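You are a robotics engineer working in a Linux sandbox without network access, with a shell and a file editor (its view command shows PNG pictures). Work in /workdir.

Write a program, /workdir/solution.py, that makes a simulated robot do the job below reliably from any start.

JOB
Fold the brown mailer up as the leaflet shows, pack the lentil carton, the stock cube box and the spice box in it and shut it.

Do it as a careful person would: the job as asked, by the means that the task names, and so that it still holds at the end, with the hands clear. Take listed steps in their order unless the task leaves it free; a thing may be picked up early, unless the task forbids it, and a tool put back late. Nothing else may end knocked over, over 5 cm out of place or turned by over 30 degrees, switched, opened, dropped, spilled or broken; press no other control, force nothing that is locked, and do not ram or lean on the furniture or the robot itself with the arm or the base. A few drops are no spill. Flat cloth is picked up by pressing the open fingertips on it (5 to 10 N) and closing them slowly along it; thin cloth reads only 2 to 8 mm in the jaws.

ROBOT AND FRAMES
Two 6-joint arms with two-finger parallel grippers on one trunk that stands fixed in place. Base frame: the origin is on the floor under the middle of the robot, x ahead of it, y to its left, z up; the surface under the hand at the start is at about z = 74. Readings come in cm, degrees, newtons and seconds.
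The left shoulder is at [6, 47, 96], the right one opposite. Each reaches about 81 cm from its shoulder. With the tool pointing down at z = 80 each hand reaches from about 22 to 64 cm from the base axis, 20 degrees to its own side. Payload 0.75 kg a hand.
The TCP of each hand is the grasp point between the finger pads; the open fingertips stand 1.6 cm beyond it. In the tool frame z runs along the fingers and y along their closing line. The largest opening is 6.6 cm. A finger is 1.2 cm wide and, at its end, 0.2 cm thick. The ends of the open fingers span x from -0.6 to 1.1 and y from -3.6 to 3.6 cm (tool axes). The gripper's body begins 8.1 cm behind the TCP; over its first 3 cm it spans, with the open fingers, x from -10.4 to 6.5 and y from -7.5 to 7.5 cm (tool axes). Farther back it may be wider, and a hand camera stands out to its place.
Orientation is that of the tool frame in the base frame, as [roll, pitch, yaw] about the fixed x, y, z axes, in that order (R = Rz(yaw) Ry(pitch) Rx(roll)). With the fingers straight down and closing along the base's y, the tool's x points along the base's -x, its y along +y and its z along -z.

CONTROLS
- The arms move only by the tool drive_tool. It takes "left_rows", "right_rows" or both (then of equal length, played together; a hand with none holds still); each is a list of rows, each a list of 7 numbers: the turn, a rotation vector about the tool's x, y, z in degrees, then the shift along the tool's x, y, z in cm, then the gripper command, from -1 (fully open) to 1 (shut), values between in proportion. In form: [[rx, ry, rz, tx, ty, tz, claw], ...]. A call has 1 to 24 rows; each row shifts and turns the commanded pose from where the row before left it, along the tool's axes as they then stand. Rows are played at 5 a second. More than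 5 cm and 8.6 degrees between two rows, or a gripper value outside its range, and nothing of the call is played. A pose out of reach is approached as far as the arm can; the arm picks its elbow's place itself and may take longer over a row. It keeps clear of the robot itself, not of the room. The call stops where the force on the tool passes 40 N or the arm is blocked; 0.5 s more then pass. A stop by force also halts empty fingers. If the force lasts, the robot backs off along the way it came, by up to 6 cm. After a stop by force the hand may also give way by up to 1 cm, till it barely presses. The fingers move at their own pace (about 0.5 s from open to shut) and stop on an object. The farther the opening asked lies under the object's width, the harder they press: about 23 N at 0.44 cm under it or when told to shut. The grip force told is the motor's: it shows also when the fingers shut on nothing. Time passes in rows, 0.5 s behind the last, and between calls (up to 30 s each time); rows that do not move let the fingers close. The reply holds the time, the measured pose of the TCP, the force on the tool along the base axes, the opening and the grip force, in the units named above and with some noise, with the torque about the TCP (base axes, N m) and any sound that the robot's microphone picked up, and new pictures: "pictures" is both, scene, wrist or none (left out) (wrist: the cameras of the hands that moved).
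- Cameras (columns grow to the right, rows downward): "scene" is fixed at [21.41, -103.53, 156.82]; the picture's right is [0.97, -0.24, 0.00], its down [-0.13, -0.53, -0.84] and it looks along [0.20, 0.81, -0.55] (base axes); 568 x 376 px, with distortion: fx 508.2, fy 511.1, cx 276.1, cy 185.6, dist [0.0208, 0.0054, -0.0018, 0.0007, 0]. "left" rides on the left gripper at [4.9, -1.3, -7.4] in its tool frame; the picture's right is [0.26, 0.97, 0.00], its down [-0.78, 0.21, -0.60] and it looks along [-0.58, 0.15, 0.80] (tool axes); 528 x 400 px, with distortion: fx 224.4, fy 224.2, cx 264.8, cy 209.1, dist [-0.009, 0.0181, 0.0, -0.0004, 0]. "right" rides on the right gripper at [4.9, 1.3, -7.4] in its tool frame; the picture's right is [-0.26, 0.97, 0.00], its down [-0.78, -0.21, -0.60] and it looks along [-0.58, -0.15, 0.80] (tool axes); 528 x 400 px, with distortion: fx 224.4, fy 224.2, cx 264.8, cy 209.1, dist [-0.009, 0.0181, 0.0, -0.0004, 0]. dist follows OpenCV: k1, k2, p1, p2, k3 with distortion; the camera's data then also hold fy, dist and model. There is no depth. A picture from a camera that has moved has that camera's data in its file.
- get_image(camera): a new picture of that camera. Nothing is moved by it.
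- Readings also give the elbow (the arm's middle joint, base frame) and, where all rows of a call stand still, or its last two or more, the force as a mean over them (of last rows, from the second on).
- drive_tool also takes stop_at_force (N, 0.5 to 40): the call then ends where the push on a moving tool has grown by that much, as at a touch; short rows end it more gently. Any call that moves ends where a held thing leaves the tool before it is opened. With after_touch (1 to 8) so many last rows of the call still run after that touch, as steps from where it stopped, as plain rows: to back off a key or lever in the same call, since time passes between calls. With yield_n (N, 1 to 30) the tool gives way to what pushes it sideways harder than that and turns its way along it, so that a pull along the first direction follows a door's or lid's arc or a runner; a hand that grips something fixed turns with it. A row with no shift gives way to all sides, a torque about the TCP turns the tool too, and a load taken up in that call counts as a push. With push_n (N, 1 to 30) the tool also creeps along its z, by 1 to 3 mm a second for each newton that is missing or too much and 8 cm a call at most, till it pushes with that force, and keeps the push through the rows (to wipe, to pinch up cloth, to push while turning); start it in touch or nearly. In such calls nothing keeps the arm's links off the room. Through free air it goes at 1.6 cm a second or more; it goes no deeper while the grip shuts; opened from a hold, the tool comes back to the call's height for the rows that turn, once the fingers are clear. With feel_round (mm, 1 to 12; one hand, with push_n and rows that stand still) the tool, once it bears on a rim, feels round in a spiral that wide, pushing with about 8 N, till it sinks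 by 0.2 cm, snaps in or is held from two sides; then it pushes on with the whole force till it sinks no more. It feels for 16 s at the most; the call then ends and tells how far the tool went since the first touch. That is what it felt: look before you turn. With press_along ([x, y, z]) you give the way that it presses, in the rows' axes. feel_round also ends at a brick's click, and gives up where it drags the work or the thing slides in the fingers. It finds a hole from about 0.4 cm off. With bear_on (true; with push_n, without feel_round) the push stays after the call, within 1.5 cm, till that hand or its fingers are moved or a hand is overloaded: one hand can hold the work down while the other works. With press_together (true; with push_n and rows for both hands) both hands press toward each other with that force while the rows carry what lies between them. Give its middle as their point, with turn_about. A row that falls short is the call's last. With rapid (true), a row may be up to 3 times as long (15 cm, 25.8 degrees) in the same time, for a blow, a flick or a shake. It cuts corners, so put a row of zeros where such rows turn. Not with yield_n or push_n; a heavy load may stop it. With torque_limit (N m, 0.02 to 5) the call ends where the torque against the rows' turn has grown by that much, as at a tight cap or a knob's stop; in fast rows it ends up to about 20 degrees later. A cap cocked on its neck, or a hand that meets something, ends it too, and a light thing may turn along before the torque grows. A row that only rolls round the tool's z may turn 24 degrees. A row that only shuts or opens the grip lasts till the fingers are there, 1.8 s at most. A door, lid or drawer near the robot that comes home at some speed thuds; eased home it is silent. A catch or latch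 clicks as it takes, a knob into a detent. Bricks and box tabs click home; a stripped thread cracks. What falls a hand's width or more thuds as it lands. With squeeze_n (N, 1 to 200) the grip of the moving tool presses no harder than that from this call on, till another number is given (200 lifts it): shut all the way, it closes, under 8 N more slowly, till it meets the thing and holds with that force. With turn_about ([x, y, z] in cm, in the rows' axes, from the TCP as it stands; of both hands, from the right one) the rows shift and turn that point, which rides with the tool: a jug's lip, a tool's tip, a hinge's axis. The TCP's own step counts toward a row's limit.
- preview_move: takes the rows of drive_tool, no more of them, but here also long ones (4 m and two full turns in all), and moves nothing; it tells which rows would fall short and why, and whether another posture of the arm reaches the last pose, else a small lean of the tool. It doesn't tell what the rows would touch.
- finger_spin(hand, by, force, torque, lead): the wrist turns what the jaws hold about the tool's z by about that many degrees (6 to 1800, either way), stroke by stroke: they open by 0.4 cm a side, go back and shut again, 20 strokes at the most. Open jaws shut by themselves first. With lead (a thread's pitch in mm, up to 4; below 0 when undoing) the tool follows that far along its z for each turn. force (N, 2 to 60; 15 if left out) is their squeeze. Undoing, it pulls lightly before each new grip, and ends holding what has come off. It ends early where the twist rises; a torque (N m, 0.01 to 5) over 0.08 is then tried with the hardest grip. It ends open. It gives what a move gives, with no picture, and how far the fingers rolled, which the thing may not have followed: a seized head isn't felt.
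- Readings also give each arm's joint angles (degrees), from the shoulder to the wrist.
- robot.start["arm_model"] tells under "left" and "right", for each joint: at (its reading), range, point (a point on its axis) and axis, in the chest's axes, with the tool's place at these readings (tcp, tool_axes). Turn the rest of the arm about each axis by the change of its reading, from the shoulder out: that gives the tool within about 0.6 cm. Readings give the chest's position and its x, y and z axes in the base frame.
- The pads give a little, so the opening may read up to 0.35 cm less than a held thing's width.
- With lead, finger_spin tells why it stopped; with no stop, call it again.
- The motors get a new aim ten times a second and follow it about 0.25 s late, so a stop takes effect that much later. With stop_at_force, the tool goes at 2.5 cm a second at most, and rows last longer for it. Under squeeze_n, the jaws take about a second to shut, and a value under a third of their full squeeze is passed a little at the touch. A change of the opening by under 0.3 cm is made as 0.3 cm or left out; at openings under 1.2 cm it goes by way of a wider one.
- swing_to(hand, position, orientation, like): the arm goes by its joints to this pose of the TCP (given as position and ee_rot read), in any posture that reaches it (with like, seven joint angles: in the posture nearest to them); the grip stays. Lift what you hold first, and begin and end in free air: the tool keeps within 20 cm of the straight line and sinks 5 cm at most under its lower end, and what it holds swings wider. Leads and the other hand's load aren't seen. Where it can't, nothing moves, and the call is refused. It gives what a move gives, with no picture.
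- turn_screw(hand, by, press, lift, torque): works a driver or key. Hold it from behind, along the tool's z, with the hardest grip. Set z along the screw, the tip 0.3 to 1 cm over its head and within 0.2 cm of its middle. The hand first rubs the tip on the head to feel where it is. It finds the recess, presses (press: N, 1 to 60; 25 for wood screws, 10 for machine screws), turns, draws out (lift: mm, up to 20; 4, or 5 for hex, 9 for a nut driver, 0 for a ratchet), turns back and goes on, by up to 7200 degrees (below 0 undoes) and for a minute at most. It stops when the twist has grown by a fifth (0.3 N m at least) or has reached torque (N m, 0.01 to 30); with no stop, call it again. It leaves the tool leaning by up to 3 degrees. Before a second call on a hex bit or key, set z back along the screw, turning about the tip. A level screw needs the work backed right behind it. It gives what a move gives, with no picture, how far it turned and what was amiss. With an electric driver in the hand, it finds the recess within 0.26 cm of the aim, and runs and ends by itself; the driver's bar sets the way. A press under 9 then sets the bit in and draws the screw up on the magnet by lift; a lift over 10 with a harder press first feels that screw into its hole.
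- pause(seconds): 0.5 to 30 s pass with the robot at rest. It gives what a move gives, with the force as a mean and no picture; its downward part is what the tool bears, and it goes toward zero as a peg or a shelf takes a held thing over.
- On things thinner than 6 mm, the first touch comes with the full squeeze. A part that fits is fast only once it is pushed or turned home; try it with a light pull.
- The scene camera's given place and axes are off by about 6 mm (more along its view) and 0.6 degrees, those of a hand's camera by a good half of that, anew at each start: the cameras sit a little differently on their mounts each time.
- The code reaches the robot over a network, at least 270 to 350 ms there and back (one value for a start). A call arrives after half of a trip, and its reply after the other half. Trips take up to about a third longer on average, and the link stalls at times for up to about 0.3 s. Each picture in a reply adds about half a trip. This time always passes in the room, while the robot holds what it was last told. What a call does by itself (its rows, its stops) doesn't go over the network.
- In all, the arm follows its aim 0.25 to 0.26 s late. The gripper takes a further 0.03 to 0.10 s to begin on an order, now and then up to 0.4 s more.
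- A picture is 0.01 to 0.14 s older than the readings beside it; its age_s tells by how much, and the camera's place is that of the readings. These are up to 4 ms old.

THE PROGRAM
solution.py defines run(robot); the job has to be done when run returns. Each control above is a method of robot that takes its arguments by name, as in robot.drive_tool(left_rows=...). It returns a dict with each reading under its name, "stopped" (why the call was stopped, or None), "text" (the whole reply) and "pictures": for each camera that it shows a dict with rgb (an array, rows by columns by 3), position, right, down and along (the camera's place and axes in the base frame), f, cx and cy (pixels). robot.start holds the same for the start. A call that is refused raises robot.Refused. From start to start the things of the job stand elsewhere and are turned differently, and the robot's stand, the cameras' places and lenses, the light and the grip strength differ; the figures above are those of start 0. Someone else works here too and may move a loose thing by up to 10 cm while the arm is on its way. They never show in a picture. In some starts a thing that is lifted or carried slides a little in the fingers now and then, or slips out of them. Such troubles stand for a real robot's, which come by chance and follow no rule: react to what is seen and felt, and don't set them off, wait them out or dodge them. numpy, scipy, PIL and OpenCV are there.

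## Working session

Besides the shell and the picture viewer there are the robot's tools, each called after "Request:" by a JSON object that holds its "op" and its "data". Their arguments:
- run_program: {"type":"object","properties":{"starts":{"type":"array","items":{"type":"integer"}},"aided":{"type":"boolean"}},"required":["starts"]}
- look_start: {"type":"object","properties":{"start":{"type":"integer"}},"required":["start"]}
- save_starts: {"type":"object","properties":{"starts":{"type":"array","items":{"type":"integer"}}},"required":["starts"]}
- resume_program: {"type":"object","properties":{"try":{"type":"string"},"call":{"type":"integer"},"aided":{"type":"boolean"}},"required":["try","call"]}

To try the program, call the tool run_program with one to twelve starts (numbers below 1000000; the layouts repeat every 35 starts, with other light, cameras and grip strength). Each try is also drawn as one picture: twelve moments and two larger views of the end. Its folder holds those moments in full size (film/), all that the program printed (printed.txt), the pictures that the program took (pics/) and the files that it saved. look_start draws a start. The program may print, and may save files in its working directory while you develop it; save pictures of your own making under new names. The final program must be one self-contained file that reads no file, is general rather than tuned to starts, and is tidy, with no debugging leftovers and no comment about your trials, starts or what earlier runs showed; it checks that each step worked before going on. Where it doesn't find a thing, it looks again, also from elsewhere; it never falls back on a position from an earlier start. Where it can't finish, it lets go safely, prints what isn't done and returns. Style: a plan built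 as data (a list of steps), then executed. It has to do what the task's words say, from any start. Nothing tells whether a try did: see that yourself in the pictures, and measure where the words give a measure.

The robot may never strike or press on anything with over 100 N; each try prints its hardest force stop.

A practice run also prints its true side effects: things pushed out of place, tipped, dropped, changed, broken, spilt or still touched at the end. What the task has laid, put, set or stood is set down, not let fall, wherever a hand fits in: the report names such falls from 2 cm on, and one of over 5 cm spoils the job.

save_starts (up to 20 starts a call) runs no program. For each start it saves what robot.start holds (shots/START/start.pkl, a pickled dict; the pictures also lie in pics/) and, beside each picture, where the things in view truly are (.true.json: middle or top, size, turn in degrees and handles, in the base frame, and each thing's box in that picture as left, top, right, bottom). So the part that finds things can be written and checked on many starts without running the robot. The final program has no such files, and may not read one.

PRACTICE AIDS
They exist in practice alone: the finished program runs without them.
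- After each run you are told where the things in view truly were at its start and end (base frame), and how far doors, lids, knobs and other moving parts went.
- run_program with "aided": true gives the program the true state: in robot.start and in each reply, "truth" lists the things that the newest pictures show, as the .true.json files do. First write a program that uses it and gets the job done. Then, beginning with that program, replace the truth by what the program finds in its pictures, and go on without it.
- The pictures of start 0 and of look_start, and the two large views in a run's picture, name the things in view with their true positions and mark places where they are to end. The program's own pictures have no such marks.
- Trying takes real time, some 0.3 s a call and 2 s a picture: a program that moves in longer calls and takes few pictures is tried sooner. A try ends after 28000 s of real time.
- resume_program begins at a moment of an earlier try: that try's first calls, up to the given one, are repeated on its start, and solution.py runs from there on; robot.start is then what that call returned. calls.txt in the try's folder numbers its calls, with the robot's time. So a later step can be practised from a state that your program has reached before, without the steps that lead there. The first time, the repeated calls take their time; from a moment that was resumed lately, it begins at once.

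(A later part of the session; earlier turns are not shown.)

Request:
{"op": "run_program", "data": {"starts": [122,123,124,125,126,127,128,129,130,131,132,133], "aided": true}}

```text
start 122: the program ran to its end; ended at 1372 s after 706 calls; force stops 0; side effects: none; picture: runs/077_start122/film.png
truly, at the start (base frame, cm): brown mailer middle [29.4, 1.7, 74.1], turned -100.0 degrees; lentil carton middle [47.7, 27.0, 74.9], turned -77.0 degrees; brown mailer inside top [29.8, 1.6, 74.3], turned -100.0 degrees; stock cube box middle [54.5, 17.1, 74.9], turned -94.0 degrees; spice box middle [55.5, -20.5, 74.9], turned -85.0 degrees; brown mailer right outer wall middle [27.1, -10.9, 74.1], turned to -0.0 degrees (shut 90.0, open 0.0); brown mailer right wall top middle [26.5, -14.0, 74.1], turned to 0.0 degrees (shut 90.0, open 0.0); brown mailer right back ear middle [35.7, -11.8, 74.1], turned to 0.0 degrees (shut 90.0, open 0.0); brown mailer right front ear middle [18.7, -8.7, 74.1], turned to -0.0 degrees (shut 90.0, open 0.0); brown mailer back wall middle [38.0, 0.1, 74.1], turned to -0.0 degrees (shut 90.0, open 0.0); brown mailer right inner wall middle [25.9, -17.2, 74.1], turned to 0.0 degrees (shut 90.0, open 0.0); brown mailer front wall middle [20.7, 3.3, 74.1], turned to 0.0 degrees (shut 90.0, open 0.0); brown mailer right lid wing middle [44.7, -12.1, 74.1], turned to 0.0 degrees (shut 90.0, open 0.0); brown mailer lid middle [46.5, -1.5, 74.1], turned to -0.0 degrees (shut 90.0, open 0.0); brown mailer left outer wall middle [31.7, 14.2, 74.1], turned to -0.0 degrees (shut 90.0, open 0.0); brown mailer left back ear middle [40.1, 12.0, 74.1], turned to 0.0 degrees (shut 90.0, open 0.0)
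truly, at the end (base frame, cm): brown mailer right wall top middle [37.5, -8.9, 80.0], turned to 84.1 degrees (shut 90.0, open 0.0); brown mailer left wall top middle [38.3, 10.2, 80.0], turned to 87.7 degrees (shut 90.0, open 0.0); brown mailer right outer wall middle [37.4, -9.2, 77.1], turned to 89.5 degrees (shut 90.0, open 0.0); brown mailer right inner wall middle [37.5, -8.5, 77.2], turned to 95.2 degrees (shut 90.0, open 0.0); brown mailer left outer wall middle [38.3, 10.5, 77.1], turned to 89.5 degrees (shut 90.0, open 0.0); brown mailer right lid wing middle [37.5, -7.9, 77.6], turned to 93.3 degrees (shut 90.0, open 0.0); brown mailer left inner wall middle [38.3, 9.8, 77.1], turned to 91.6 degrees (shut 90.0, open 0.0); brown mailer left lid wing middle [38.3, 9.2, 77.6], turned to 94.8 degrees (shut 90.0, open 0.0); eight-sided hub middle [26.0, -38.5, 77.9], turned -90.0 degrees; brown mailer lid middle [37.9, 0.7, 79.7], turned to 91.0 degrees (shut 90.0, open 0.0); brown mailer front wall middle [32.0, 0.9, 77.0], turned to 89.1 degrees (shut 90.0, open 0.0); brown mailer tuck flap middle [32.3, 0.9, 76.9], turned to 88.6 degrees (shut 90.0, open 0.0); marble foot middle [40.0, -38.5, 76.7], turned -90.0 degrees; brown mailer back wall middle [43.7, 0.4, 77.1], turned to 91.3 degrees (shut 90.0, open 0.0); square post middle [54.5, -43.0, 75.2], turned -98.0 degrees; yoghurt maker cover middle [34.2, 56.0, 79.6], turned 180.0 degrees
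truly, parts that move: brown mailer right outer wall turns from 90 (shut) to 0 (open) degrees: -0 at the start, -0.2 to 90.5 on the way, 89.5 at the end; brown mailer right wall top turns from 90 (shut) to 0 (open) degrees: 0 at the start, -0.1 to 98.9 on the way, 84.1 at the end; brown mailer right back ear turns from 90 (shut) to 0 (open) degrees: 0 at the start, -18.3 to 161.9 on the way, 89.5 at the end; brown mailer right front ear turns from 90 (shut) to 0 (open) degrees: -0 at the start, -35.1 to 155.5 on the way, 89.5 at the end; brown mailer back wall turns from 90 (shut) to 0 (open) degrees: -0 at the start, -0 to 149.9 on the way, 91.3 at the end; brown mailer right inner wall turns from 90 (shut) to 0 (open) degrees: 0 at the start, 0 to 105.5 on the way, 95.2 at the end; brown mailer front wall turns from 90 (shut) to 0 (open) degrees: 0 at the start, 0 to 146.7 on the way, 89.1 at the end; brown mailer right lid wing turns from 90 (shut) to 0 (open) degrees: 0 at the start, -3.5 to 162.1 on the way, 93.3 at the end
done

start 123: the program ran to its end; ended at 1306 s after 629 calls; force stops 0; side effects: none; picture: runs/077_start123/film.png
truly, at the start (base frame, cm): brown mailer middle [30.1, -4.7, 74.1], turned -65.0 degrees; lentil carton middle [41.8, 26.3, 74.9], turned -90.0 degrees; brown mailer inside top [30.5, -4.5, 74.3], turned -65.0 degrees; stock cube box middle [50.8, 19.6, 74.9], turned -92.0 degrees; spice box middle [50.2, -14.4, 74.9], turned -92.0 degrees; brown mailer left lid wing middle [41.6, 12.5, 74.1], turned to 0.0 degrees (shut 90.0, open 0.0); brown mailer left back ear middle [33.0, 9.9, 74.1], turned to 0.0 degrees (shut 90.0, open 0.0); brown mailer left wall top middle [23.5, 9.8, 74.1], turned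 to 0.0 degrees (shut 90.0, open 0.0); brown mailer left inner wall middle [22.1, 12.7, 74.1], turned to 0.0 degrees (shut 90.0, open 0.0); brown mailer left outer wall middle [24.8, 6.9, 74.1], turned to -0.0 degrees (shut 90.0, open 0.0); brown mailer lid middle [46.0, 2.6, 74.1], turned to -0.0 degrees (shut 90.0, open 0.0); brown mailer right outer wall middle [35.5, -16.3, 74.1], turned to -0.0 degrees (shut 90.0, open 0.0); brown mailer back wall middle [38.1, -1.0, 74.1], turned to -0.0 degrees (shut 90.0, open 0.0); brown mailer tuck flap middle [53.5, 6.0, 74.1], turned to -0.0 degrees (shut 90.0, open 0.0); brown mailer right wall top middle [36.8, -19.2, 74.1], turned to 0.0 degrees (shut 90.0, open 0.0); brown mailer right back ear middle [43.1, -12.1, 74.1], turned to 0.0 degrees (shut 90.0, open 0.0)
truly, at the end (base frame, cm): brown mailer right wall top middle [39.1, -8.3, 80.0], turned to 82.1 degrees (shut 90.0, open 0.0); brown mailer left wall top middle [39.6, 10.7, 80.0], turned to 81.3 degrees (shut 90.0, open 0.0); brown mailer right outer wall middle [39.1, -8.6, 77.1], turned to 89.6 degrees (shut 90.0, open 0.0); brown mailer right inner wall middle [39.1, -7.9, 77.2], turned to 97.1 degrees (shut 90.0, open 0.0); brown mailer right lid wing middle [39.1, -7.3, 77.6], turned to 95.2 degrees (shut 90.0, open 0.0); brown mailer left outer wall middle [39.6, 11.1, 77.1], turned to 89.6 degrees (shut 90.0, open 0.0); brown mailer left inner wall middle [39.6, 10.4, 77.2], turned to 97.9 degrees (shut 90.0, open 0.0); brown mailer left lid wing middle [39.6, 9.8, 77.6], turned to 93.8 degrees (shut 90.0, open 0.0); brown mailer lid middle [39.4, 1.2, 79.7], turned to 91.0 degrees (shut 90.0, open 0.0); eight-sided hub middle [26.0, -38.5, 77.9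], turned -90.0 degrees; brown mailer front wall middle [33.4, 1.4, 77.0], turned to 89.1 degrees (shut 90.0, open 0.0); brown mailer tuck flap middle [33.7, 1.4, 76.9], turned to 88.6 degrees (shut 90.0, open 0.0); marble foot middle [40.0, -38.5, 76.7], turned -90.0 degrees; brown mailer back wall middle [45.2, 1.1, 77.1], turned to 91.3 degrees (shut 90.0, open 0.0); yoghurt maker cover middle [34.2, 56.0, 79.6], turned 180.0 degrees; square post middle [54.5, -43.0, 75.2], turned -98.0 degrees
truly, parts that move: brown mailer left lid wing turns from 90 (shut) to 0 (open) degrees: 0 at the start, 0 to 162.7 on the way, 93.8 at the end; brown mailer left back ear turns from 90 (shut) to 0 (open) degrees: 0 at the start, -38.9 to 162.6 on the way, 89.5 at the end; brown mailer left wall top turns from 90 (shut) to 0 (open) degrees: 0 at the start, -3.3 to 98.7 on the way, 81.3 at the end; brown mailer left inner wall turns from 90 (shut) to 0 (open) degrees: 0 at the start, 0 to 109.5 on the way, 97.9 at the end; brown mailer left outer wall turns from 90 (shut) to 0 (open) degrees: -0 at the start, -0.3 to 90.6 on the way, 89.6 at the end; brown mailer lid turns from 90 (shut) to 0 (open) degrees: -0 at the start, -4.8 to 91 on the way, 91 at the end; brown mailer right outer wall turns from 90 (shut) to 0 (open) degrees: -0 at the start, -0.2 to 90.5 on the way, 89.6 at the end; brown mailer back wall turns from 90 (shut) to 0 (open) degrees: -0 at the start, -0.3 to 149.2 on the way, 91.3 at the end
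done

start 124: the program ran to its end; ended at 1371 s after 641 calls; force stops 0; side effects: none; picture: runs/077_start124/film.png
truly, at the start (base frame, cm): brown mailer middle [31.0, -2.4, 74.1], turned -100.0 degrees; lentil carton middle [39.4, 33.0, 74.9], turned -97.0 degrees; brown mailer inside top [31.3, -2.5, 74.3], turned -100.0 degrees; stock cube box middle [47.1, 21.1, 74.9], turned -111.0 degrees; spice box middle [52.3, -23.5, 74.9], turned -117.0 degrees; brown mailer right back ear middle [37.3, -15.9, 74.1], turned to 0.0 degrees (shut 90.0, open 0.0); brown mailer right lid wing middle [46.3, -16.2, 74.1], turned to 0.0 degrees (shut 90.0, open 0.0); brown mailer right outer wall middle [28.6, -15.0, 74.1], turned to -0.0 degrees (shut 90.0, open 0.0); brown mailer right wall top middle [28.1, -18.1, 74.1], turned to 0.0 degrees (shut 90.0, open 0.0); brown mailer right inner wall middle [27.5, -21.3, 74.1], turned to 0.0 degrees (shut 90.0, open 0.0); brown mailer back wall middle [39.6, -4.0, 74.1], turned to -0.0 degrees (shut 90.0, open 0.0); brown mailer lid middle [48.1, -5.6, 74.1], turned to -0.0 degrees (shut 90.0, open 0.0); brown mailer right front ear middle [20.2, -12.7, 74.1], turned to -0.0 degrees (shut 90.0, open 0.0); brown mailer tuck flap middle [56.2, -7.1, 74.1], turned to -0.0 degrees (shut 90.0, open 0.0); brown mailer left inner wall middle [34.4, 16.4, 74.1], turned to 0.0 degrees (shut 90.0, open 0.0); marble foot middle [40.0, -38.5, 76.7], turned -90.0 degrees
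truly, at the end (base frame, cm): brown mailer right wall top middle [38.9, -8.7, 80.0], turned to 81.8 degrees (shut 90.0, open 0.0); brown mailer left wall top middle [39.0, 10.3, 79.9], turned to 92.1 degrees (shut 90.0, open 0.0); brown mailer right outer wall middle [38.9, -9.1, 77.1], turned to 89.6 degrees (shut 90.0, open 0.0); brown mailer right inner wall middle [38.9, -8.3, 77.2], turned to 97.4 degrees (shut 90.0, open 0.0); brown mailer right lid wing middle [38.9, -7.5, 77.6], turned to 99.6 degrees (shut 90.0, open 0.0); brown mailer left outer wall middle [39.0, 10.6, 77.1], turned to 89.5 degrees (shut 90.0, open 0.0); brown mailer left inner wall middle [39.0, 9.9, 77.1], turned to 87.2 degrees (shut 90.0, open 0.0); brown mailer left lid wing middle [39.0, 9.3, 77.6], turned to 93.9 degrees (shut 90.0, open 0.0); eight-sided hub middle [26.0, -38.5, 77.9], turned -90.0 degrees; brown mailer lid middle [39.0, 0.8, 79.7], turned to 91.3 degrees (shut 90.0, open 0.0); brown mailer front wall middle [33.0, 0.8, 77.0], turned to 89.3 degrees (shut 90.0, open 0.0); brown mailer tuck flap middle [33.3, 0.8, 76.9], turned to 88.3 degrees (shut 90.0, open 0.0); marble foot middle [40.0, -38.5, 76.7], turned -90.0 degrees; brown mailer back wall middle [44.8, 0.8, 77.1], turned to 91.1 degrees (shut 90.0, open 0.0); yoghurt maker cover middle [34.2, 56.0, 79.6], turned 180.0 degrees; square post middle [54.5, -43.0, 75.2], turned -98.0 degrees
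truly, parts that move: brown mailer right back ear turns from 90 (shut) to 0 (open) degrees: 0 at the start, -18.3 to 161.6 on the way, 89.5 at the end; brown mailer right lid wing turns from 90 (shut) to 0 (open) degrees: 0 at the start, -3.5 to 172 on the way, 99.6 at the end; brown mailer right outer wall turns from 90 (shut) to 0 (open) degrees: -0 at the start, -0.2 to 90.5 on the way, 89.6 at the end; brown mailer right wall top turns from 90 (shut) to 0 (open) degrees: 0 at the start, 0 to 98.3 on the way, 81.8 at the end; brown mailer right inner wall turns from 90 (shut) to 0 (open) degrees: 0 at the start, -0.6 to 109.7 on the way, 97.4 at the end; brown mailer back wall turns from 90 (shut) to 0 (open) degrees: -0 at the start, -0 to 149.9 on the way, 91.1 at the end; brown mailer lid turns from 90 (shut) to 0 (open) degrees: -0 at the start, -5.2 to 91.3 on the way, 91.3 at the end; brown mailer right front ear turns from 90 (shut) to 0 (open) degrees: -0 at the start, -36.9 to 159.9 on the way, 89.5 at the end
done

start 125: the program ran to its end; ended at 1459 s after 716 calls; force stops 0; side effects: none; picture: runs/077_start125/film.png
truly, at the start (base frame, cm): brown mailer middle [33.1, -6.1, 74.1], turned -83.0 degrees; lentil carton middle [50.3, 28.6, 74.9], turned -106.0 degrees; brown mailer inside top [33.5, -6.0, 74.3], turned -83.0 degrees; stock cube box middle [49.8, 18.0, 74.9], turned -99.0 degrees; spice box middle [50.7, -25.7, 74.9], turned -94.0 degrees; brown mailer left inner wall middle [30.8, 13.0, 74.1], turned to 0.0 degrees (shut 90.0, open 0.0); brown mailer left wall top middle [31.2, 9.8, 74.1], turned to 0.0 degrees (shut 90.0, open 0.0); brown mailer left back ear middle [40.3, 7.0, 74.1], turned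 to 0.0 degrees (shut 90.0, open 0.0); brown mailer left outer wall middle [31.6, 6.6, 74.1], turned to -0.0 degrees (shut 90.0, open 0.0); brown mailer right outer wall middle [34.6, -18.7, 74.1], turned to -0.0 degrees (shut 90.0, open 0.0); brown mailer right wall top middle [35.0, -22.0, 74.1], turned to 0.0 degrees (shut 90.0, open 0.0); brown mailer right front ear middle [25.9, -19.1, 74.1], turned to -0.0 degrees (shut 90.0, open 0.0); brown mailer front wall middle [24.4, -7.1, 74.1], turned to 0.0 degrees (shut 90.0, open 0.0); brown mailer right back ear middle [43.1, -17.1, 74.1], turned to 0.0 degrees (shut 90.0, open 0.0); brown mailer back wall middle [41.8, -5.0, 74.1], turned to -0.0 degrees (shut 90.0, open 0.0); brown mailer left lid wing middle [49.3, 6.7, 74.1], turned to 0.0 degrees (shut 90.0, open 0.0)
truly, at the end (base frame, cm): brown mailer right wall top middle [36.7, -8.6, 80.0], turned to 82.1 degrees (shut 90.0, open 0.0); brown mailer left wall top middle [38.0, 10.4, 80.0], turned to 81.9 degrees (shut 90.0, open 0.0); brown mailer right outer wall middle [36.6, -8.9, 77.1], turned to 89.6 degrees (shut 90.0, open 0.0); brown mailer right inner wall middle [36.7, -8.2, 77.2], turned to 97.1 degrees (shut 90.0, open 0.0); brown mailer right lid wing middle [36.7, -7.6, 77.7], turned to 94.8 degrees (shut 90.0, open 0.0); brown mailer left outer wall middle [38.0, 10.7, 77.1], turned to 89.6 degrees (shut 90.0, open 0.0); brown mailer left lid wing middle [37.9, 9.4, 77.7], turned to 93.1 degrees (shut 90.0, open 0.0); brown mailer left inner wall middle [38.0, 10.0, 77.2], turned to 97.3 degrees (shut 90.0, open 0.0); eight-sided hub middle [26.0, -38.5, 77.9], turned -90.0 degrees; brown mailer lid middle [37.4, 0.9, 79.8], turned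 to 90.3 degrees (shut 90.0, open 0.0); brown mailer tuck flap middle [31.7, 1.3, 77.1], turned to 89.3 degrees (shut 90.0, open 0.0); brown mailer front wall middle [31.4, 1.3, 77.0], turned to 89.4 degrees (shut 90.0, open 0.0); marble foot middle [40.0, -38.5, 76.7], turned -90.0 degrees; brown mailer back wall middle [43.2, 0.5, 77.1], turned to 91.0 degrees (shut 90.0, open 0.0); yoghurt maker cover middle [34.2, 56.0, 79.6], turned 180.0 degrees; square post middle [54.5, -43.0, 75.2], turned -98.0 degrees
truly, parts that move: brown mailer left inner wall turns from 90 (shut) to 0 (open) degrees: 0 at the start, 0 to 110.2 on the way, 97.3 at the end; brown mailer left wall top turns from 90 (shut) to 0 (open) degrees: 0 at the start, -0.1 to 98.7 on the way, 81.9 at the end; brown mailer left back ear turns from 90 (shut) to 0 (open) degrees: 0 at the start, -37.9 to 160.6 on the way, 89.8 at the end; brown mailer left outer wall turns from 90 (shut) to 0 (open) degrees: -0 at the start, -0.2 to 90.6 on the way, 89.6 at the end; brown mailer right outer wall turns from 90 (shut) to 0 (open) degrees: -0 at the start, -0.2 to 90.5 on the way, 89.6 at the end; brown mailer right wall top turns from 90 (shut) to 0 (open) degrees: 0 at the start, -0.1 to 98.8 on the way, 82.1 at the end; brown mailer right front ear turns from 90 (shut) to 0 (open) degrees: -0 at the start, -36.5 to 159.4 on the way, 89.5 at the end; brown mailer front wall turns from 90 (shut) to 0 (open) degrees: 0 at the start, 0 to 148.8 on the way, 89.4 at the end
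done

start 126: the program ran to its end; ended at 1248 s after 595 calls; force stops 0; side effects: none; picture: runs/077_start126/film.png
truly, at the start (base frame, cm): brown mailer middle [30.0, -0.3, 74.1], turned -93.0 degrees; lentil carton middle [40.6, 31.7, 74.9], turned -73.0 degrees; brown mailer inside top [30.4, -0.3, 74.3], turned -93.0 degrees; stock cube box middle [45.7, 21.7, 74.9], turned -60.0 degrees; spice box middle [49.0, -25.6, 74.9], turned -79.0 degrees; brown mailer right back ear middle [38.0, -12.8, 74.1], turned to 0.0 degrees (shut 90.0, open 0.0); brown mailer right outer wall middle [29.3, -13.0, 74.1], turned to -0.0 degrees (shut 90.0, open 0.0); brown mailer right wall top middle [29.2, -16.2, 74.1], turned to 0.0 degrees (shut 90.0, open 0.0); brown mailer right inner wall middle [29.0, -19.4, 74.1], turned to 0.0 degrees (shut 90.0, open 0.0); brown mailer back wall middle [38.8, -0.7, 74.1], turned to -0.0 degrees (shut 90.0, open 0.0); brown mailer right lid wing middle [47.0, -12.0, 74.1], turned to 0.0 degrees (shut 90.0, open 0.0); brown mailer right front ear middle [20.7, -11.9, 74.1], turned to -0.0 degrees (shut 90.0, open 0.0); brown mailer lid middle [47.4, -1.2, 74.1], turned to -0.0 degrees (shut 90.0, open 0.0); brown mailer front wall middle [21.2, 0.2, 74.1], turned to 0.0 degrees (shut 90.0, open 0.0); brown mailer left inner wall middle [31.0, 18.9, 74.1], turned to 0.0 degrees (shut 90.0, open 0.0); brown mailer left wall top middle [30.8, 15.7, 74.1], turned to 0.0 degrees (shut 90.0, open 0.0)
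truly, at the end (base frame, cm): brown mailer right wall top middle [37.8, -8.1, 80.0], turned to 82.8 degrees (shut 90.0, open 0.0); brown mailer left wall top middle [38.7, 10.9, 79.9], turned to 91.6 degrees (shut 90.0, open 0.0); brown mailer right outer wall middle [37.8, -8.5, 77.1], turned to 89.6 degrees (shut 90.0, open 0.0); brown mailer right inner wall middle [37.8, -7.8, 77.2], turned to 96.5 degrees (shut 90.0, open 0.0); brown mailer right lid wing middle [37.8, -7.1, 77.6], turned to 96.0 degrees (shut 90.0, open 0.0); brown mailer left outer wall middle [38.7, 11.2, 77.1], turned to 89.5 degrees (shut 90.0, open 0.0); brown mailer left lid wing middle [38.6, 9.9, 77.6], turned to 93.5 degrees (shut 90.0, open 0.0); brown mailer left inner wall middle [38.7, 10.5, 77.1], turned to 87.7 degrees (shut 90.0, open 0.0); eight-sided hub middle [26.0, -38.5, 77.9], turned -90.0 degrees; brown mailer lid middle [38.3, 1.4, 79.7], turned to 91.0 degrees (shut 90.0, open 0.0); brown mailer front wall middle [32.3, 1.6, 77.0], turned to 89.1 degrees (shut 90.0, open 0.0); brown mailer tuck flap middle [32.6, 1.6, 76.9], turned to 88.6 degrees (shut 90.0, open 0.0); marble foot middle [40.0, -38.5, 76.7], turned -90.0 degrees; brown mailer back wall middle [44.1, 1.1, 77.1], turned to 91.3 degrees (shut 90.0, open 0.0); yoghurt maker cover middle [34.2, 56.0, 79.6], turned 180.0 degrees; square post middle [54.5, -43.0, 75.2], turned -98.0 degrees
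truly, parts that move: brown mailer right back ear turns from 90 (shut) to 0 (open) degrees: 0 at the start, -17.2 to 161.9 on the way, 89.5 at the end; brown mailer right outer wall turns from 90 (shut) to 0 (open) degrees: -0 at the start, -0.2 to 90.5 on the way, 89.6 at the end; brown mailer right wall top turns from 90 (shut) to 0 (open) degrees: 0 at the start, -0.1 to 98.2 on the way, 82.8 at the end; brown mailer right inner wall turns from 90 (shut) to 0 (open) degrees: 0 at the start, 0 to 109.7 on the way, 96.5 at the end; brown mailer back wall turns from 90 (shut) to 0 (open) degrees: -0 at the start, -0 to 149.5 on the way, 91.3 at the end; brown mailer right lid wing turns from 90 (shut) to 0 (open) degrees: 0 at the start, -2.9 to 166.9 on the way, 96 at the end; brown mailer right front ear turns from 90 (shut) to 0 (open) degrees: -0 at the start, -37.4 to 160.7 on the way, 89.5 at the end; brown mailer lid turns from 90 (shut) to 0 (open) degrees: -0 at the start, -5.2 to 91 on the way, 91 at the end
done

start 127: the program ran to its end; ended at 1246 s after 661 calls; force stops 0; side effects: none; picture: runs/077_start127/film.png
truly, at the start (base frame, cm): brown mailer middle [34.6, -3.6, 74.1], turned -81.0 degrees; lentil carton middle [49.8, 31.4, 74.9], turned -119.0 degrees; brown mailer inside top [35.0, -3.5, 74.3], turned -81.0 degrees; stock cube box middle [51.5, 20.6, 74.9], turned -106.0 degrees; spice box middle [52.1, -25.0, 74.9], turned -102.0 degrees; brown mailer left inner wall middle [31.6, 15.4, 74.1], turned to 0.0 degrees (shut 90.0, open 0.0); brown mailer left wall top middle [32.1, 12.2, 74.1], turned to 0.0 degrees (shut 90.0, open 0.0); brown mailer left back ear middle [41.3, 9.7, 74.1], turned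 to 0.0 degrees (shut 90.0, open 0.0); brown mailer left outer wall middle [32.6, 9.0, 74.1], turned to -0.0 degrees (shut 90.0, open 0.0); brown mailer left lid wing middle [50.2, 9.9, 74.1], turned to 0.0 degrees (shut 90.0, open 0.0); brown mailer right outer wall middle [36.6, -16.2, 74.1], turned to -0.0 degrees (shut 90.0, open 0.0); brown mailer right front ear middle [27.9, -16.9, 74.1], turned to -0.0 degrees (shut 90.0, open 0.0); brown mailer left front ear middle [24.1, 7.0, 74.1], turned to -0.0 degrees (shut 90.0, open 0.0); brown mailer right wall top middle [37.1, -19.4, 74.1], turned to 0.0 degrees (shut 90.0, open 0.0); brown mailer front wall middle [25.9, -5.0, 74.1], turned to 0.0 degrees (shut 90.0, open 0.0); brown mailer right back ear middle [45.1, -14.2, 74.1], turned to 0.0 degrees (shut 90.0, open 0.0)
truly, at the end (base frame, cm): brown mailer middle [39.1, 1.3, 74.1], turned -92.0 degrees; lentil carton middle [39.9, 6.6, 75.2], turned -95.0 degrees; brown mailer inside top [39.5, 1.3, 74.3], turned -92.0 degrees; stock cube box middle [38.7, -5.4, 75.2], turned -91.0 degrees; spice box middle [39.1, 0.3, 75.2], turned -92.0 degrees; brown mailer left wall top middle [39.4, 10.8, 79.9], turned to 94.1 degrees (shut 90.0, open 0.0); brown mailer left lid wing middle [45.3, 11.9, 85.8], turned to 1.2 degrees (shut 90.0, open 0.0); brown mailer left front ear middle [36.1, 10.9, 76.9], turned to 89.5 degrees (shut 90.0, open 0.0); brown mailer left outer wall middle [39.4, 11.1, 77.1], turned to 89.5 degrees (shut 90.0, open 0.0); brown mailer left inner wall middle [39.4, 10.4, 77.0], turned to 85.1 degrees (shut 90.0, open 0.0); brown mailer right lid wing middle [44.7, -9.8, 85.8], turned to -1.1 degrees (shut 90.0, open 0.0); brown mailer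 right wall top middle [38.8, -8.2, 80.0], turned to 80.5 degrees (shut 90.0, open 0.0); brown mailer right outer wall middle [38.7, -8.6, 77.1], turned to 89.6 degrees (shut 90.0, open 0.0); brown mailer right inner wall middle [38.8, -7.9, 77.2], turned to 98.7 degrees (shut 90.0, open 0.0); eight-sided hub middle [26.0, -38.5, 77.9], turned -90.0 degrees; marble foot middle [40.0, -38.5, 76.7], turned -90.0 degrees
truly, parts that move: brown mailer left inner wall turns from 90 (shut) to 0 (open) degrees: 0 at the start, 0 to 110.1 on the way, 85.1 at the end; brown mailer left wall top turns from 90 (shut) to 0 (open) degrees: 0 at the start, -0.1 to 98.9 on the way, 94.1 at the end; brown mailer left back ear turns from 90 (shut) to 0 (open) degrees: 0 at the start, -37.5 to 163.9 on the way, 89.5 at the end; brown mailer left outer wall turns from 90 (shut) to 0 (open) degrees: -0 at the start, -0.2 to 90.6 on the way, 89.5 at the end; brown mailer left lid wing turns from 90 (shut) to 0 (open) degrees: 0 at the start, 0 to 1.5 on the way, 1.2 at the end; brown mailer right outer wall turns from 90 (shut) to 0 (open) degrees: -0 at the start, -0.2 to 90.5 on the way, 89.6 at the end; brown mailer right front ear turns from 90 (shut) to 0 (open) degrees: -0 at the start, -35.8 to 159.3 on the way, 89.5 at the end; brown mailer left front ear turns from 90 (shut) to 0 (open) degrees: -0 at the start, -28.7 to 161.8 on the way, 89.5 at the end
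FAILED at 23 pack the spice box: it does not look right

start 128: the program ran to its end; ended at 1331 s after 669 calls; force stops 0; side effects: none; picture: runs/077_start128/film.png
truly, at the start (base frame, cm): brown mailer middle [33.7, -0.5, 74.1], turned -98.0 degrees; lentil carton middle [46.9, 30.6, 74.9], turned -111.0 degrees; brown mailer inside top [34.1, -0.6, 74.3], turned -98.0 degrees; stock cube box middle [47.8, 21.4, 74.9], turned -61.0 degrees; spice box middle [56.9, -24.8, 74.9], turned -69.0 degrees; brown mailer left inner wall middle [36.3, 18.5, 74.1], turned to 0.0 degrees (shut 90.0, open 0.0); brown mailer left wall top middle [35.9, 15.3, 74.1], turned to 0.0 degrees (shut 90.0, open 0.0); brown mailer left outer wall middle [35.5, 12.1, 74.1], turned to -0.0 degrees (shut 90.0, open 0.0); brown mailer left back ear middle [44.0, 10.3, 74.1], turned to 0.0 degrees (shut 90.0, open 0.0); brown mailer right outer wall middle [32.0, -13.1, 74.1], turned to -0.0 degrees (shut 90.0, open 0.0); brown mailer right wall top middle [31.5, -16.3, 74.1], turned to 0.0 degrees (shut 90.0, open 0.0); brown mailer left front ear middle [26.8, 12.7, 74.1], turned to -0.0 degrees (shut 90.0, open 0.0); brown mailer right inner wall middle [31.1, -19.5, 74.1], turned to 0.0 degrees (shut 90.0, open 0.0); brown mailer right back ear middle [40.6, -13.7, 74.1], turned to 0.0 degrees (shut 90.0, open 0.0); brown mailer right front ear middle [23.5, -11.3, 74.1], turned to -0.0 degrees (shut 90.0, open 0.0); brown mailer left lid wing middle [52.6, 7.8, 74.1], turned to 0.0 degrees (shut 90.0, open 0.0)
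truly, at the end (base frame, cm): brown mailer right wall top middle [38.2, -9.1, 80.0], turned to 81.0 degrees (shut 90.0, open 0.0); brown mailer left wall top middle [38.9, 9.9, 80.0], turned to 84.0 degrees (shut 90.0, open 0.0); brown mailer right outer wall middle [38.2, -9.4, 77.1], turned to 89.6 degrees (shut 90.0, open 0.0); brown mailer right inner wall middle [38.2, -8.7, 77.2], turned to 98.2 degrees (shut 90.0, open 0.0); brown mailer right lid wing middle [38.2, -8.1, 77.6], turned to 93.8 degrees (shut 90.0, open 0.0); brown mailer left outer wall middle [38.9, 10.3, 77.1], turned to 89.5 degrees (shut 90.0, open 0.0); brown mailer left inner wall middle [38.8, 9.6, 77.2], turned to 95.2 degrees (shut 90.0, open 0.0); brown mailer left lid wing middle [38.8, 9.1, 77.6], turned to 91.8 degrees (shut 90.0, open 0.0); eight-sided hub middle [26.0, -38.5, 77.9], turned -90.0 degrees; brown mailer lid middle [38.6, 0.4, 79.7], turned to 91.0 degrees (shut 90.0, open 0.0); brown mailer front wall middle [32.6, 0.6, 77.0], turned to 89.1 degrees (shut 90.0, open 0.0); brown mailer tuck flap middle [32.9, 0.6, 76.9], turned to 88.6 degrees (shut 90.0, open 0.0); marble foot middle [40.0, -38.5, 76.7], turned -90.0 degrees; brown mailer back wall middle [44.4, 0.2, 77.1], turned to 91.3 degrees (shut 90.0, open 0.0); square post middle [54.5, -43.0, 75.2], turned -98.0 degrees; yoghurt maker cover middle [34.2, 56.0, 79.6], turned 180.0 degrees
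truly, parts that move: brown mailer left inner wall turns from 90 (shut) to 0 (open) degrees: 0 at the start, 0 to 109.3 on the way, 95.2 at the end; brown mailer left wall top turns from 90 (shut) to 0 (open) degrees: 0 at the start, -0.2 to 98.8 on the way, 84 at the end; brown mailer left outer wall turns from 90 (shut) to 0 (open) degrees: -0 at the start, -0.2 to 90.6 on the way, 89.5 at the end; brown mailer left back ear turns from 90 (shut) to 0 (open) degrees: 0 at the start, -40.5 to 161.7 on the way, 89.5 at the end; brown mailer right outer wall turns from 90 (shut) to 0 (open) degrees: -0 at the start, -0.2 to 90.5 on the way, 89.6 at the end; brown mailer right wall top turns from 90 (shut) to 0 (open) degrees: 0 at the start, -0.2 to 98.9 on the way, 81 at the end; brown mailer left front ear turns from 90 (shut) to 0 (open) degrees: -0 at the start, -34.2 to 167.3 on the way, 89.5 at the end; brown mailer right inner wall turns from 90 (shut) to 0 (open) degrees: 0 at the start, 0 to 109.8 on the way, 98.2 at the end
done

start 129: the program ran to its end; ended at 1401 s after 649 calls; force stops 0; side effects: none; picture: runs/077_start129/film.png
truly, at the start (base frame, cm): brown mailer middle [32.8, -8.1, 74.1], turned -69.0 degrees; lentil carton middle [48.9, 30.8, 74.9], turned -83.0 degrees; brown mailer inside top [33.1, -7.9, 74.3], turned -69.0 degrees; stock cube box middle [52.0, 15.2, 74.9], turned -62.0 degrees; spice box middle [55.5, -24.1, 74.9], turned -95.0 degrees; brown mailer right outer wall middle [37.3, -20.0, 74.1], turned to -0.0 degrees (shut 90.0, open 0.0); brown mailer right wall top middle [38.4, -23.0, 74.1], turned to 0.0 degrees (shut 90.0, open 0.0); brown mailer right inner wall middle [39.5,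 -26.0, 74.1], turned to 0.0 degrees (shut 90.0, open 0.0); brown mailer right front ear middle [28.9, -22.5, 74.1], turned to -0.0 degrees (shut 90.0, open 0.0); brown mailer right back ear middle [45.1, -16.3, 74.1], turned to 0.0 degrees (shut 90.0, open 0.0); brown mailer front wall middle [24.5, -11.2, 74.1], turned to 0.0 degrees (shut 90.0, open 0.0); brown mailer back wall middle [41.0, -4.9, 74.1], turned to -0.0 degrees (shut 90.0, open 0.0); marble foot middle [40.0, -38.5, 76.7], turned -90.0 degrees; eight-sided hub middle [26.0, -38.5, 77.9], turned -90.0 degrees; brown mailer right lid wing middle [53.0, -12.0, 74.1], turned to 0.0 degrees (shut 90.0, open 0.0); brown mailer left inner wall middle [26.0, 9.9, 74.1], turned to 0.0 degrees (shut 90.0, open 0.0)
truly, at the end (base frame, cm): brown mailer right wall top middle [37.4, -8.5, 80.0], turned to 83.2 degrees (shut 90.0, open 0.0); brown mailer left wall top middle [38.0, 10.5, 80.0], turned to 88.1 degrees (shut 90.0, open 0.0); brown mailer right outer wall middle [37.4, -8.9, 77.1], turned to 89.6 degrees (shut 90.0, open 0.0); brown mailer left outer wall middle [38.0, 10.8, 77.1], turned to 89.5 degrees (shut 90.0, open 0.0); brown mailer right inner wall middle [37.4, -8.1, 77.2], turned to 96.0 degrees (shut 90.0, open 0.0); brown mailer right lid wing middle [37.4, -7.5, 77.6], turned to 96.7 degrees (shut 90.0, open 0.0); brown mailer left inner wall middle [38.0, 10.1, 77.1], turned to 91.2 degrees (shut 90.0, open 0.0); brown mailer left lid wing middle [38.0, 9.5, 77.6], turned to 94.0 degrees (shut 90.0, open 0.0); eight-sided hub middle [26.0, -38.5, 77.9], turned -90.0 degrees; brown mailer lid middle [37.8, 1.0, 79.7], turned to 91.5 degrees (shut 90.0, open 0.0); brown mailer front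 wall middle [31.8, 1.2, 77.0], turned to 89.3 degrees (shut 90.0, open 0.0); brown mailer tuck flap middle [32.1, 1.2, 76.9], turned to 88.1 degrees (shut 90.0, open 0.0); marble foot middle [40.0, -38.5, 76.7], turned -90.0 degrees; brown mailer back wall middle [43.5, 0.8, 77.1], turned to 90.8 degrees (shut 90.0, open 0.0); yoghurt maker cover middle [34.2, 56.0, 79.6], turned 180.0 degrees; square post middle [54.5, -43.0, 75.2], turned -98.0 degrees
truly, parts that move: brown mailer right outer wall turns from 90 (shut) to 0 (open) degrees: -0 at the start, -0.2 to 90.5 on the way, 89.6 at the end; brown mailer right wall top turns from 90 (shut) to 0 (open) degrees: 0 at the start, -0.1 to 98.7 on the way, 83.2 at the end; brown mailer right inner wall turns from 90 (shut) to 0 (open) degrees: 0 at the start, 0 to 109.2 on the way, 96 at the end; brown mailer right front ear turns from 90 (shut) to 0 (open) degrees: -0 at the start, -36.8 to 160.3 on the way, 89.5 at the end; brown mailer right back ear turns from 90 (shut) to 0 (open) degrees: 0 at the start, -16.1 to 161.5 on the way, 89.5 at the end; brown mailer front wall turns from 90 (shut) to 0 (open) degrees: 0 at the start, 0 to 149.2 on the way, 89.3 at the end; brown mailer back wall turns from 90 (shut) to 0 (open) degrees: -0 at the start, -0 to 149.1 on the way, 90.8 at the end; brown mailer right lid wing turns from 90 (shut) to 0 (open) degrees: 0 at the start, -1.6 to 169.6 on the way, 96.7 at the end
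done

start 130: the program ran to its end; ended at 1292 s after 631 calls; force stops 0; side effects: none; picture: runs/077_start130/film.png
truly, at the start (base frame, cm): brown mailer middle [35.1, -2.3, 74.1], turned -64.0 degrees; lentil carton middle [51.5, 30.6, 74.9], turned -61.0 degrees; brown mailer inside top [35.4, -2.1, 74.3], turned -64.0 degrees; stock cube box middle [55.1, 20.6, 74.9], turned -87.0 degrees; spice box middle [55.5, -25.3, 74.9], turned -96.0 degrees; brown mailer left lid wing middle [46.1, 15.2, 74.1], turned to 0.0 degrees (shut 90.0, open 0.0); brown mailer left back ear middle [37.5, 12.4, 74.1], turned to 0.0 degrees (shut 90.0, open 0.0); brown mailer front wall middle [27.2, -6.2, 74.1], turned to 0.0 degrees (shut 90.0, open 0.0); brown mailer left inner wall middle [26.6, 14.9, 74.1], turned to 0.0 degrees (shut 90.0, open 0.0); brown mailer tuck flap middle [58.2, 9.0, 74.1], turned to -0.0 degrees (shut 90.0, open 0.0); brown mailer lid middle [50.7, 5.4, 74.1], turned to -0.0 degrees (shut 90.0, open 0.0); brown mailer left wall top middle [28.0, 12.1, 74.1], turned to 0.0 degrees (shut 90.0, open 0.0); brown mailer right front ear middle [32.6, -17.0, 74.1], turned to -0.0 degrees (shut 90.0, open 0.0); brown mailer left outer wall middle [29.4, 9.2, 74.1], turned to -0.0 degrees (shut 90.0, open 0.0); brown mailer back wall middle [43.0, 1.6, 74.1], turned to -0.0 degrees (shut 90.0, open 0.0); brown mailer right outer wall middle [40.7, -13.7, 74.1], turned to -0.0 degrees (shut 90.0, open 0.0)
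truly, at the end (base frame, cm): brown mailer right wall top middle [38.2, -8.3, 80.0], turned to 83.0 degrees (shut 90.0, open 0.0); brown mailer left wall top middle [39.1, 10.7, 79.9], turned to 91.0 degrees (shut 90.0, open 0.0); brown mailer right outer wall middle [38.1, -8.7, 77.1], turned to 89.6 degrees (shut 90.0, open 0.0); brown mailer left outer wall middle [39.1, 11.0, 77.1], turned to 89.5 degrees (shut 90.0, open 0.0); brown mailer right inner wall middle [38.2, -8.0, 77.2], turned to 96.2 degrees (shut 90.0, open 0.0); brown mailer right lid wing middle [38.2, -7.3, 77.6], turned to 96.2 degrees (shut 90.0, open 0.0); brown mailer left inner wall middle [39.1, 10.3, 77.1], turned to 88.3 degrees (shut 90.0, open 0.0); brown mailer left lid wing middle [39.0, 9.7, 77.6], turned to 95.0 degrees (shut 90.0, open 0.0); eight-sided hub middle [26.0, -38.5, 77.9], turned -90.0 degrees; brown mailer lid middle [38.7, 1.2, 79.7], turned to 91.0 degrees (shut 90.0, open 0.0); brown mailer front wall middle [32.7, 1.5, 77.0], turned to 89.1 degrees (shut 90.0, open 0.0); brown mailer tuck flap middle [33.0, 1.5, 76.9], turned to 88.6 degrees (shut 90.0, open 0.0); marble foot middle [40.0, -38.5, 76.7], turned -90.0 degrees; brown mailer back wall middle [44.5, 0.9, 77.1], turned to 91.3 degrees (shut 90.0, open 0.0); yoghurt maker cover middle [34.2, 56.0, 79.6], turned 180.0 degrees; square post middle [54.5, -43.0, 75.2], turned -98.0 degrees
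truly, parts that move: brown mailer left lid wing turns from 90 (shut) to 0 (open) degrees: 0 at the start, 0 to 165.1 on the way, 95 at the end; brown mailer left back ear turns from 90 (shut) to 0 (open) degrees: 0 at the start, -39.8 to 164 on the way, 89.5 at the end; brown mailer front wall turns from 90 (shut) to 0 (open) degrees: 0 at the start, 0 to 149.7 on the way, 89.1 at the end; brown mailer left inner wall turns from 90 (shut) to 0 (open) degrees: 0 at the start, 0 to 110.4 on the way, 88.3 at the end; brown mailer tuck flap turns from 90 (shut) to 0 (open) degrees: -0 at the start, -0.6 to 126.4 on the way, 88.6 at the end; brown mailer lid turns from 90 (shut) to 0 (open) degrees: -0 at the start, -5.1 to 91 on the way, 91 at the end; brown mailer left wall top turns from 90 (shut) to 0 (open) degrees: 0 at the start, -0.1 to 98.6 on the way, 91 at the end; brown mailer right front ear turns from 90 (shut) to 0 (open) degrees: -0 at the start, -37.7 to 160.6 on the way, 89.5 at the end
done

start 131: the program ran to its end; ended at 1341 s after 626 calls; force stops 0; side effects: none; picture: runs/077_start131/film.png
truly, at the start (base frame, cm): brown mailer middle [34.6, 3.7, 74.1], turned -94.0 degrees; lentil carton middle [43.5, 27.6, 74.9], turned -111.0 degrees; brown mailer inside top [35.0, 3.7, 74.3], turned -94.0 degrees; stock cube box middle [54.5, 23.3, 74.9], turned -109.0 degrees; spice box middle [40.7, -23.3, 74.9], turned -104.0 degrees; brown mailer right outer wall middle [33.7, -9.0, 74.1], turned to -0.0 degrees (shut 90.0, open 0.0); brown mailer right wall top middle [33.5, -12.3, 74.1], turned to 0.0 degrees (shut 90.0, open 0.0); brown mailer right inner wall middle [33.3, -15.4, 74.1], turned to 0.0 degrees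 (shut 90.0, open 0.0); brown mailer right front ear middle [25.1, -7.8, 74.1], turned to -0.0 degrees (shut 90.0, open 0.0); brown mailer right back ear middle [42.4, -9.0, 74.1], turned to 0.0 degrees (shut 90.0, open 0.0); brown mailer front wall middle [25.8, 4.3, 74.1], turned to 0.0 degrees (shut 90.0, open 0.0); brown mailer back wall middle [43.4, 3.1, 74.1], turned to -0.0 degrees (shut 90.0, open 0.0); brown mailer right lid wing middle [51.4, -8.3, 74.1], turned to 0.0 degrees (shut 90.0, open 0.0); brown mailer left inner wall middle [35.9, 22.8, 74.1], turned to 0.0 degrees (shut 90.0, open 0.0); brown mailer lid middle [52.0, 2.5, 74.1], turned to -0.0 degrees (shut 90.0, open 0.0); brown mailer left wall top middle [35.6, 19.6, 74.1], turned to 0.0 degrees (shut 90.0, open 0.0)
truly, at the end (base frame, cm): brown mailer right wall top middle [38.4, -8.3, 80.0], turned to 83.0 degrees (shut 90.0, open 0.0); brown mailer left wall top middle [39.2, 10.7, 80.0], turned to 81.2 degrees (shut 90.0, open 0.0); brown mailer right outer wall middle [38.3, -8.6, 77.1], turned to 89.6 degrees (shut 90.0, open 0.0); brown mailer right inner wall middle [38.4, -7.9, 77.2], turned to 96.2 degrees (shut 90.0, open 0.0); brown mailer right lid wing middle [38.4, -7.3, 77.6], turned to 94.9 degrees (shut 90.0, open 0.0); brown mailer left outer wall middle [39.2, 11.1, 77.1], turned to 89.6 degrees (shut 90.0, open 0.0); brown mailer left inner wall middle [39.2, 10.4, 77.2], turned to 98.0 degrees (shut 90.0, open 0.0); brown mailer left lid wing middle [39.1, 9.8, 77.6], turned to 93.5 degrees (shut 90.0, open 0.0); brown mailer lid middle [38.8, 1.2, 79.7], turned to 91.0 degrees (shut 90.0, open 0.0); eight-sided hub middle [26.0, -38.5, 77.9], turned -90.0 degrees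; brown mailer front wall middle [32.8, 1.5, 77.0], turned to 89.1 degrees (shut 90.0, open 0.0); brown mailer tuck flap middle [33.1, 1.5, 76.9], turned to 88.6 degrees (shut 90.0, open 0.0); marble foot middle [40.0, -38.5, 76.7], turned -90.0 degrees; brown mailer back wall middle [44.6, 1.0, 77.1], turned to 91.3 degrees (shut 90.0, open 0.0); yoghurt maker cover middle [34.2, 56.0, 79.6], turned 180.0 degrees; square post middle [54.5, -43.0, 75.2], turned -98.0 degrees
truly, parts that move: brown mailer right outer wall turns from 90 (shut) to 0 (open) degrees: -0 at the start, -0.2 to 90.5 on the way, 89.6 at the end; brown mailer right wall top turns from 90 (shut) to 0 (open) degrees: 0 at the start, -0.2 to 98.8 on the way, 83 at the end; brown mailer right inner wall turns from 90 (shut) to 0 (open) degrees: 0 at the start, 0 to 110.8 on the way, 96.2 at the end; brown mailer right front ear turns from 90 (shut) to 0 (open) degrees: -0 at the start, -36.7 to 162 on the way, 89.5 at the end; brown mailer right back ear turns from 90 (shut) to 0 (open) degrees: 0 at the start, -17.1 to 161.3 on the way, 89.5 at the end; brown mailer front wall turns from 90 (shut) to 0 (open) degrees: 0 at the start, 0 to 149.4 on the way, 89.1 at the end; brown mailer back wall turns from 90 (shut) to 0 (open) degrees: -0 at the start, -0 to 149.4 on the way, 91.3 at the end; brown mailer right lid wing turns from 90 (shut) to 0 (open) degrees: 0 at the start, -2.4 to 164.4 on the way, 94.9 at the end
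done

start 132: the program ran to its end; ended at 1338 s after 641 calls; force stops 0; side effects: none; picture: runs/077_start132/film.png
truly, at the start (base frame, cm): brown mailer middle [30.9, -0.6, 74.1], turned -79.0 degrees; lentil carton middle [46.3, 28.6, 74.9], turned -111.0 degrees; brown mailer inside top [31.3, -0.6, 74.3], turned -79.0 degrees; stock cube box middle [55.2, 19.3, 74.9], turned -80.0 degrees; spice box middle [45.4, -19.6, 74.9], turned -68.0 degrees; brown mailer right outer wall middle [33.3, -13.2, 74.1], turned to -0.0 degrees (shut 90.0, open 0.0); brown mailer right back ear middle [41.7, -10.9, 74.1], turned to 0.0 degrees (shut 90.0, open 0.0); brown mailer right wall top middle [33.9, -16.3, 74.1], turned to 0.0 degrees (shut 90.0, open 0.0); brown mailer back wall middle [39.6, 1.0, 74.1], turned to -0.0 degrees (shut 90.0, open 0.0); brown mailer right inner wall middle [34.5, -19.5, 74.1], turned to 0.0 degrees (shut 90.0, open 0.0); brown mailer right front ear middle [24.6, -14.1, 74.1], turned to -0.0 degrees (shut 90.0, open 0.0); brown mailer front wall middle [22.3, -2.2, 74.1], turned to 0.0 degrees (shut 90.0, open 0.0); brown mailer right lid wing middle [50.2, -8.0, 74.1], turned to 0.0 degrees (shut 90.0, open 0.0); brown mailer lid middle [48.1, 2.6, 74.1], turned to -0.0 degrees (shut 90.0, open 0.0); brown mailer left back ear middle [37.2, 12.9, 74.1], turned to 0.0 degrees (shut 90.0, open 0.0); brown mailer left inner wall middle [27.4, 18.2, 74.1], turned to 0.0 degrees (shut 90.0, open 0.0)
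truly, at the end (base frame, cm): brown mailer right wall top middle [38.7, -8.1, 80.0], turned to 82.8 degrees (shut 90.0, open 0.0); brown mailer left wall top middle [39.3, 10.9, 80.0], turned to 86.9 degrees (shut 90.0, open 0.0); brown mailer right outer wall middle [38.7, -8.4, 77.1], turned to 89.6 degrees (shut 90.0, open 0.0); brown mailer left outer wall middle [39.4, 11.3, 77.1], turned to 89.5 degrees (shut 90.0, open 0.0); brown mailer right inner wall middle [38.7, -7.7, 77.2], turned to 96.5 degrees (shut 90.0, open 0.0); brown mailer right lid wing middle [38.8, -7.1, 77.6], turned to 95.7 degrees (shut 90.0, open 0.0); brown mailer left inner wall middle [39.3, 10.5, 77.1], turned to 92.4 degrees (shut 90.0, open 0.0); brown mailer left lid wing middle [39.3, 9.9, 77.6], turned to 94.7 degrees (shut 90.0, open 0.0); eight-sided hub middle [26.0, -38.5, 77.9], turned -90.0 degrees; brown mailer lid middle [39.1, 1.4, 79.7], turned to 91.0 degrees (shut 90.0, open 0.0); brown mailer front wall middle [33.1, 1.6, 77.0], turned to 89.1 degrees (shut 90.0, open 0.0); brown mailer tuck flap middle [33.4, 1.6, 76.9], turned to 88.6 degrees (shut 90.0, open 0.0); marble foot middle [40.0, -38.5, 76.7], turned -90.0 degrees; brown mailer back wall middle [44.9, 1.2, 77.1], turned to 91.3 degrees (shut 90.0, open 0.0); yoghurt maker cover middle [34.2, 56.0, 79.6], turned 180.0 degrees; square post middle [54.5, -43.0, 75.2], turned -98.0 degrees
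truly, parts that move: brown mailer right outer wall turns from 90 (shut) to 0 (open) degrees: -0 at the start, -0.2 to 90.5 on the way, 89.6 at the end; brown mailer right back ear turns from 90 (shut) to 0 (open) degrees: 0 at the start, -14.3 to 161.8 on the way, 89.5 at the end; brown mailer right wall top turns from 90 (shut) to 0 (open) degrees: 0 at the start, 0 to 98.7 on the way, 82.8 at the end; brown mailer back wall turns from 90 (shut) to 0 (open) degrees: -0 at the start, -0 to 148.4 on the way, 91.3 at the end; brown mailer right inner wall turns from 90 (shut) to 0 (open) degrees: 0 at the start, -0.1 to 110.3 on the way, 96.5 at the end; brown mailer right front ear turns from 90 (shut) to 0 (open) degrees: -0 at the start, -36.9 to 159.7 on the way, 89.5 at the end; brown mailer front wall turns from 90 (shut) to 0 (open) degrees: 0 at the start, 0 to 148.7 on the way, 89.1 at the end; brown mailer right lid wing turns from 90 (shut) to 0 (open) degrees: 0 at the start, -1.8 to 165.8 on the way, 95.7 at the end
done

start 133: the program ran to its end; ended at 1349 s after 648 calls; force stops 0; side effects: none; picture: runs/077_start133/film.png
truly, at the start (base frame, cm): brown mailer middle [33.1, 6.9, 74.1], turned -109.0 degrees; lentil carton middle [43.2, 32.8, 74.9], turned -73.0 degrees; brown mailer inside top [33.4, 6.8, 74.3], turned -109.0 degrees; stock cube box middle [54.7, 22.4, 74.9], turned -110.0 degrees; spice box middle [61.4, -12.6, 74.9], turned -73.0 degrees; brown mailer left inner wall middle [39.2, 25.1, 74.1], turned to 0.0 degrees (shut 90.0, open 0.0); brown mailer left wall top middle [38.1, 22.1, 74.1], turned to 0.0 degrees (shut 90.0, open 0.0); yoghurt maker cover middle [34.2, 56.0, 79.6], turned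 180.0 degrees; brown mailer left outer wall middle [37.1, 19.0, 74.1], turned to -0.0 degrees (shut 90.0, open 0.0); brown mailer right outer wall middle [29.0, -5.1, 74.1], turned to -0.0 degrees (shut 90.0, open 0.0); brown mailer right wall top middle [28.0, -8.2, 74.1], turned to 0.0 degrees (shut 90.0, open 0.0); brown mailer right front ear middle [21.0, -1.8, 74.1], turned to -0.0 degrees (shut 90.0, open 0.0); brown mailer right inner wall middle [26.9, -11.2, 74.1], turned to 0.0 degrees (shut 90.0, open 0.0); brown mailer left back ear middle [45.1, 15.7, 74.1], turned to 0.0 degrees (shut 90.0, open 0.0); brown mailer right back ear middle [37.4, -7.3, 74.1], turned to 0.0 degrees (shut 90.0, open 0.0); brown mailer left front ear middle [28.7, 21.2, 74.1], turned to -0.0 degrees (shut 90.0, open 0.0)
truly, at the end (base frame, cm): brown mailer right wall top middle [37.8, -8.4, 80.0], turned to 81.3 degrees (shut 90.0, open 0.0); brown mailer left wall top middle [37.9, 10.6, 80.0], turned to 84.0 degrees (shut 90.0, open 0.0); brown mailer right outer wall middle [37.8, -8.7, 77.1], turned to 89.6 degrees (shut 90.0, open 0.0); brown mailer right inner wall middle [37.8, -8.0, 77.2], turned to 97.9 degrees (shut 90.0, open 0.0); brown mailer right lid wing middle [37.8, -7.4, 77.6], turned to 95.9 degrees (shut 90.0, open 0.0); brown mailer left outer wall middle [38.0, 11.0, 77.1], turned to 89.5 degrees (shut 90.0, open 0.0); brown mailer left inner wall middle [37.9, 10.2, 77.2], turned to 95.2 degrees (shut 90.0, open 0.0); brown mailer left lid wing middle [37.9, 9.7, 77.6], turned to 93.7 degrees (shut 90.0, open 0.0); eight-sided hub middle [26.0, -38.5, 77.9], turned -90.0 degrees; brown mailer lid middle [37.9, 1.1, 79.7], turned to 91.0 degrees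 (shut 90.0, open 0.0); brown mailer front wall middle [31.9, 1.1, 77.0], turned to 89.2 degrees (shut 90.0, open 0.0); brown mailer tuck flap middle [32.2, 1.1, 76.9], turned to 88.5 degrees (shut 90.0, open 0.0); marble foot middle [40.0, -38.5, 76.7], turned -90.0 degrees; brown mailer back wall middle [43.7, 1.1, 77.1], turned to 91.3 degrees (shut 90.0, open 0.0); yoghurt maker cover middle [34.2, 56.0, 79.6], turned 180.0 degrees; square post middle [54.5, -43.0, 75.2], turned -98.0 degrees
truly, parts that move: brown mailer left inner wall turns from 90 (shut) to 0 (open) degrees: 0 at the start, 0 to 110.5 on the way, 95.2 at the end; brown mailer left wall top turns from 90 (shut) to 0 (open) degrees: 0 at the start, -0.1 to 98.8 on the way, 84 at the end; brown mailer left outer wall turns from 90 (shut) to 0 (open) degrees: -0 at the start, -0.2 to 90.6 on the way, 89.5 at the end; brown mailer right outer wall turns from 90 (shut) to 0 (open) degrees: -0 at the start, -0.2 to 90.5 on the way, 89.6 at the end; brown mailer right wall top turns from 90 (shut) to 0 (open) degrees: 0 at the start, -0.1 to 98.5 on the way, 81.3 at the end; brown mailer right front ear turns from 90 (shut) to 0 (open) degrees: -0 at the start, -36.2 to 159.4 on the way, 89.5 at the end; brown mailer right inner wall turns from 90 (shut) to 0 (open) degrees: 0 at the start, -0.3 to 109.2 on the way, 97.9 at the end; brown mailer left back ear turns from 90 (shut) to 0 (open) degrees: 0 at the start, -39.5 to 161.5 on the way, 89.5 at the end
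done
```

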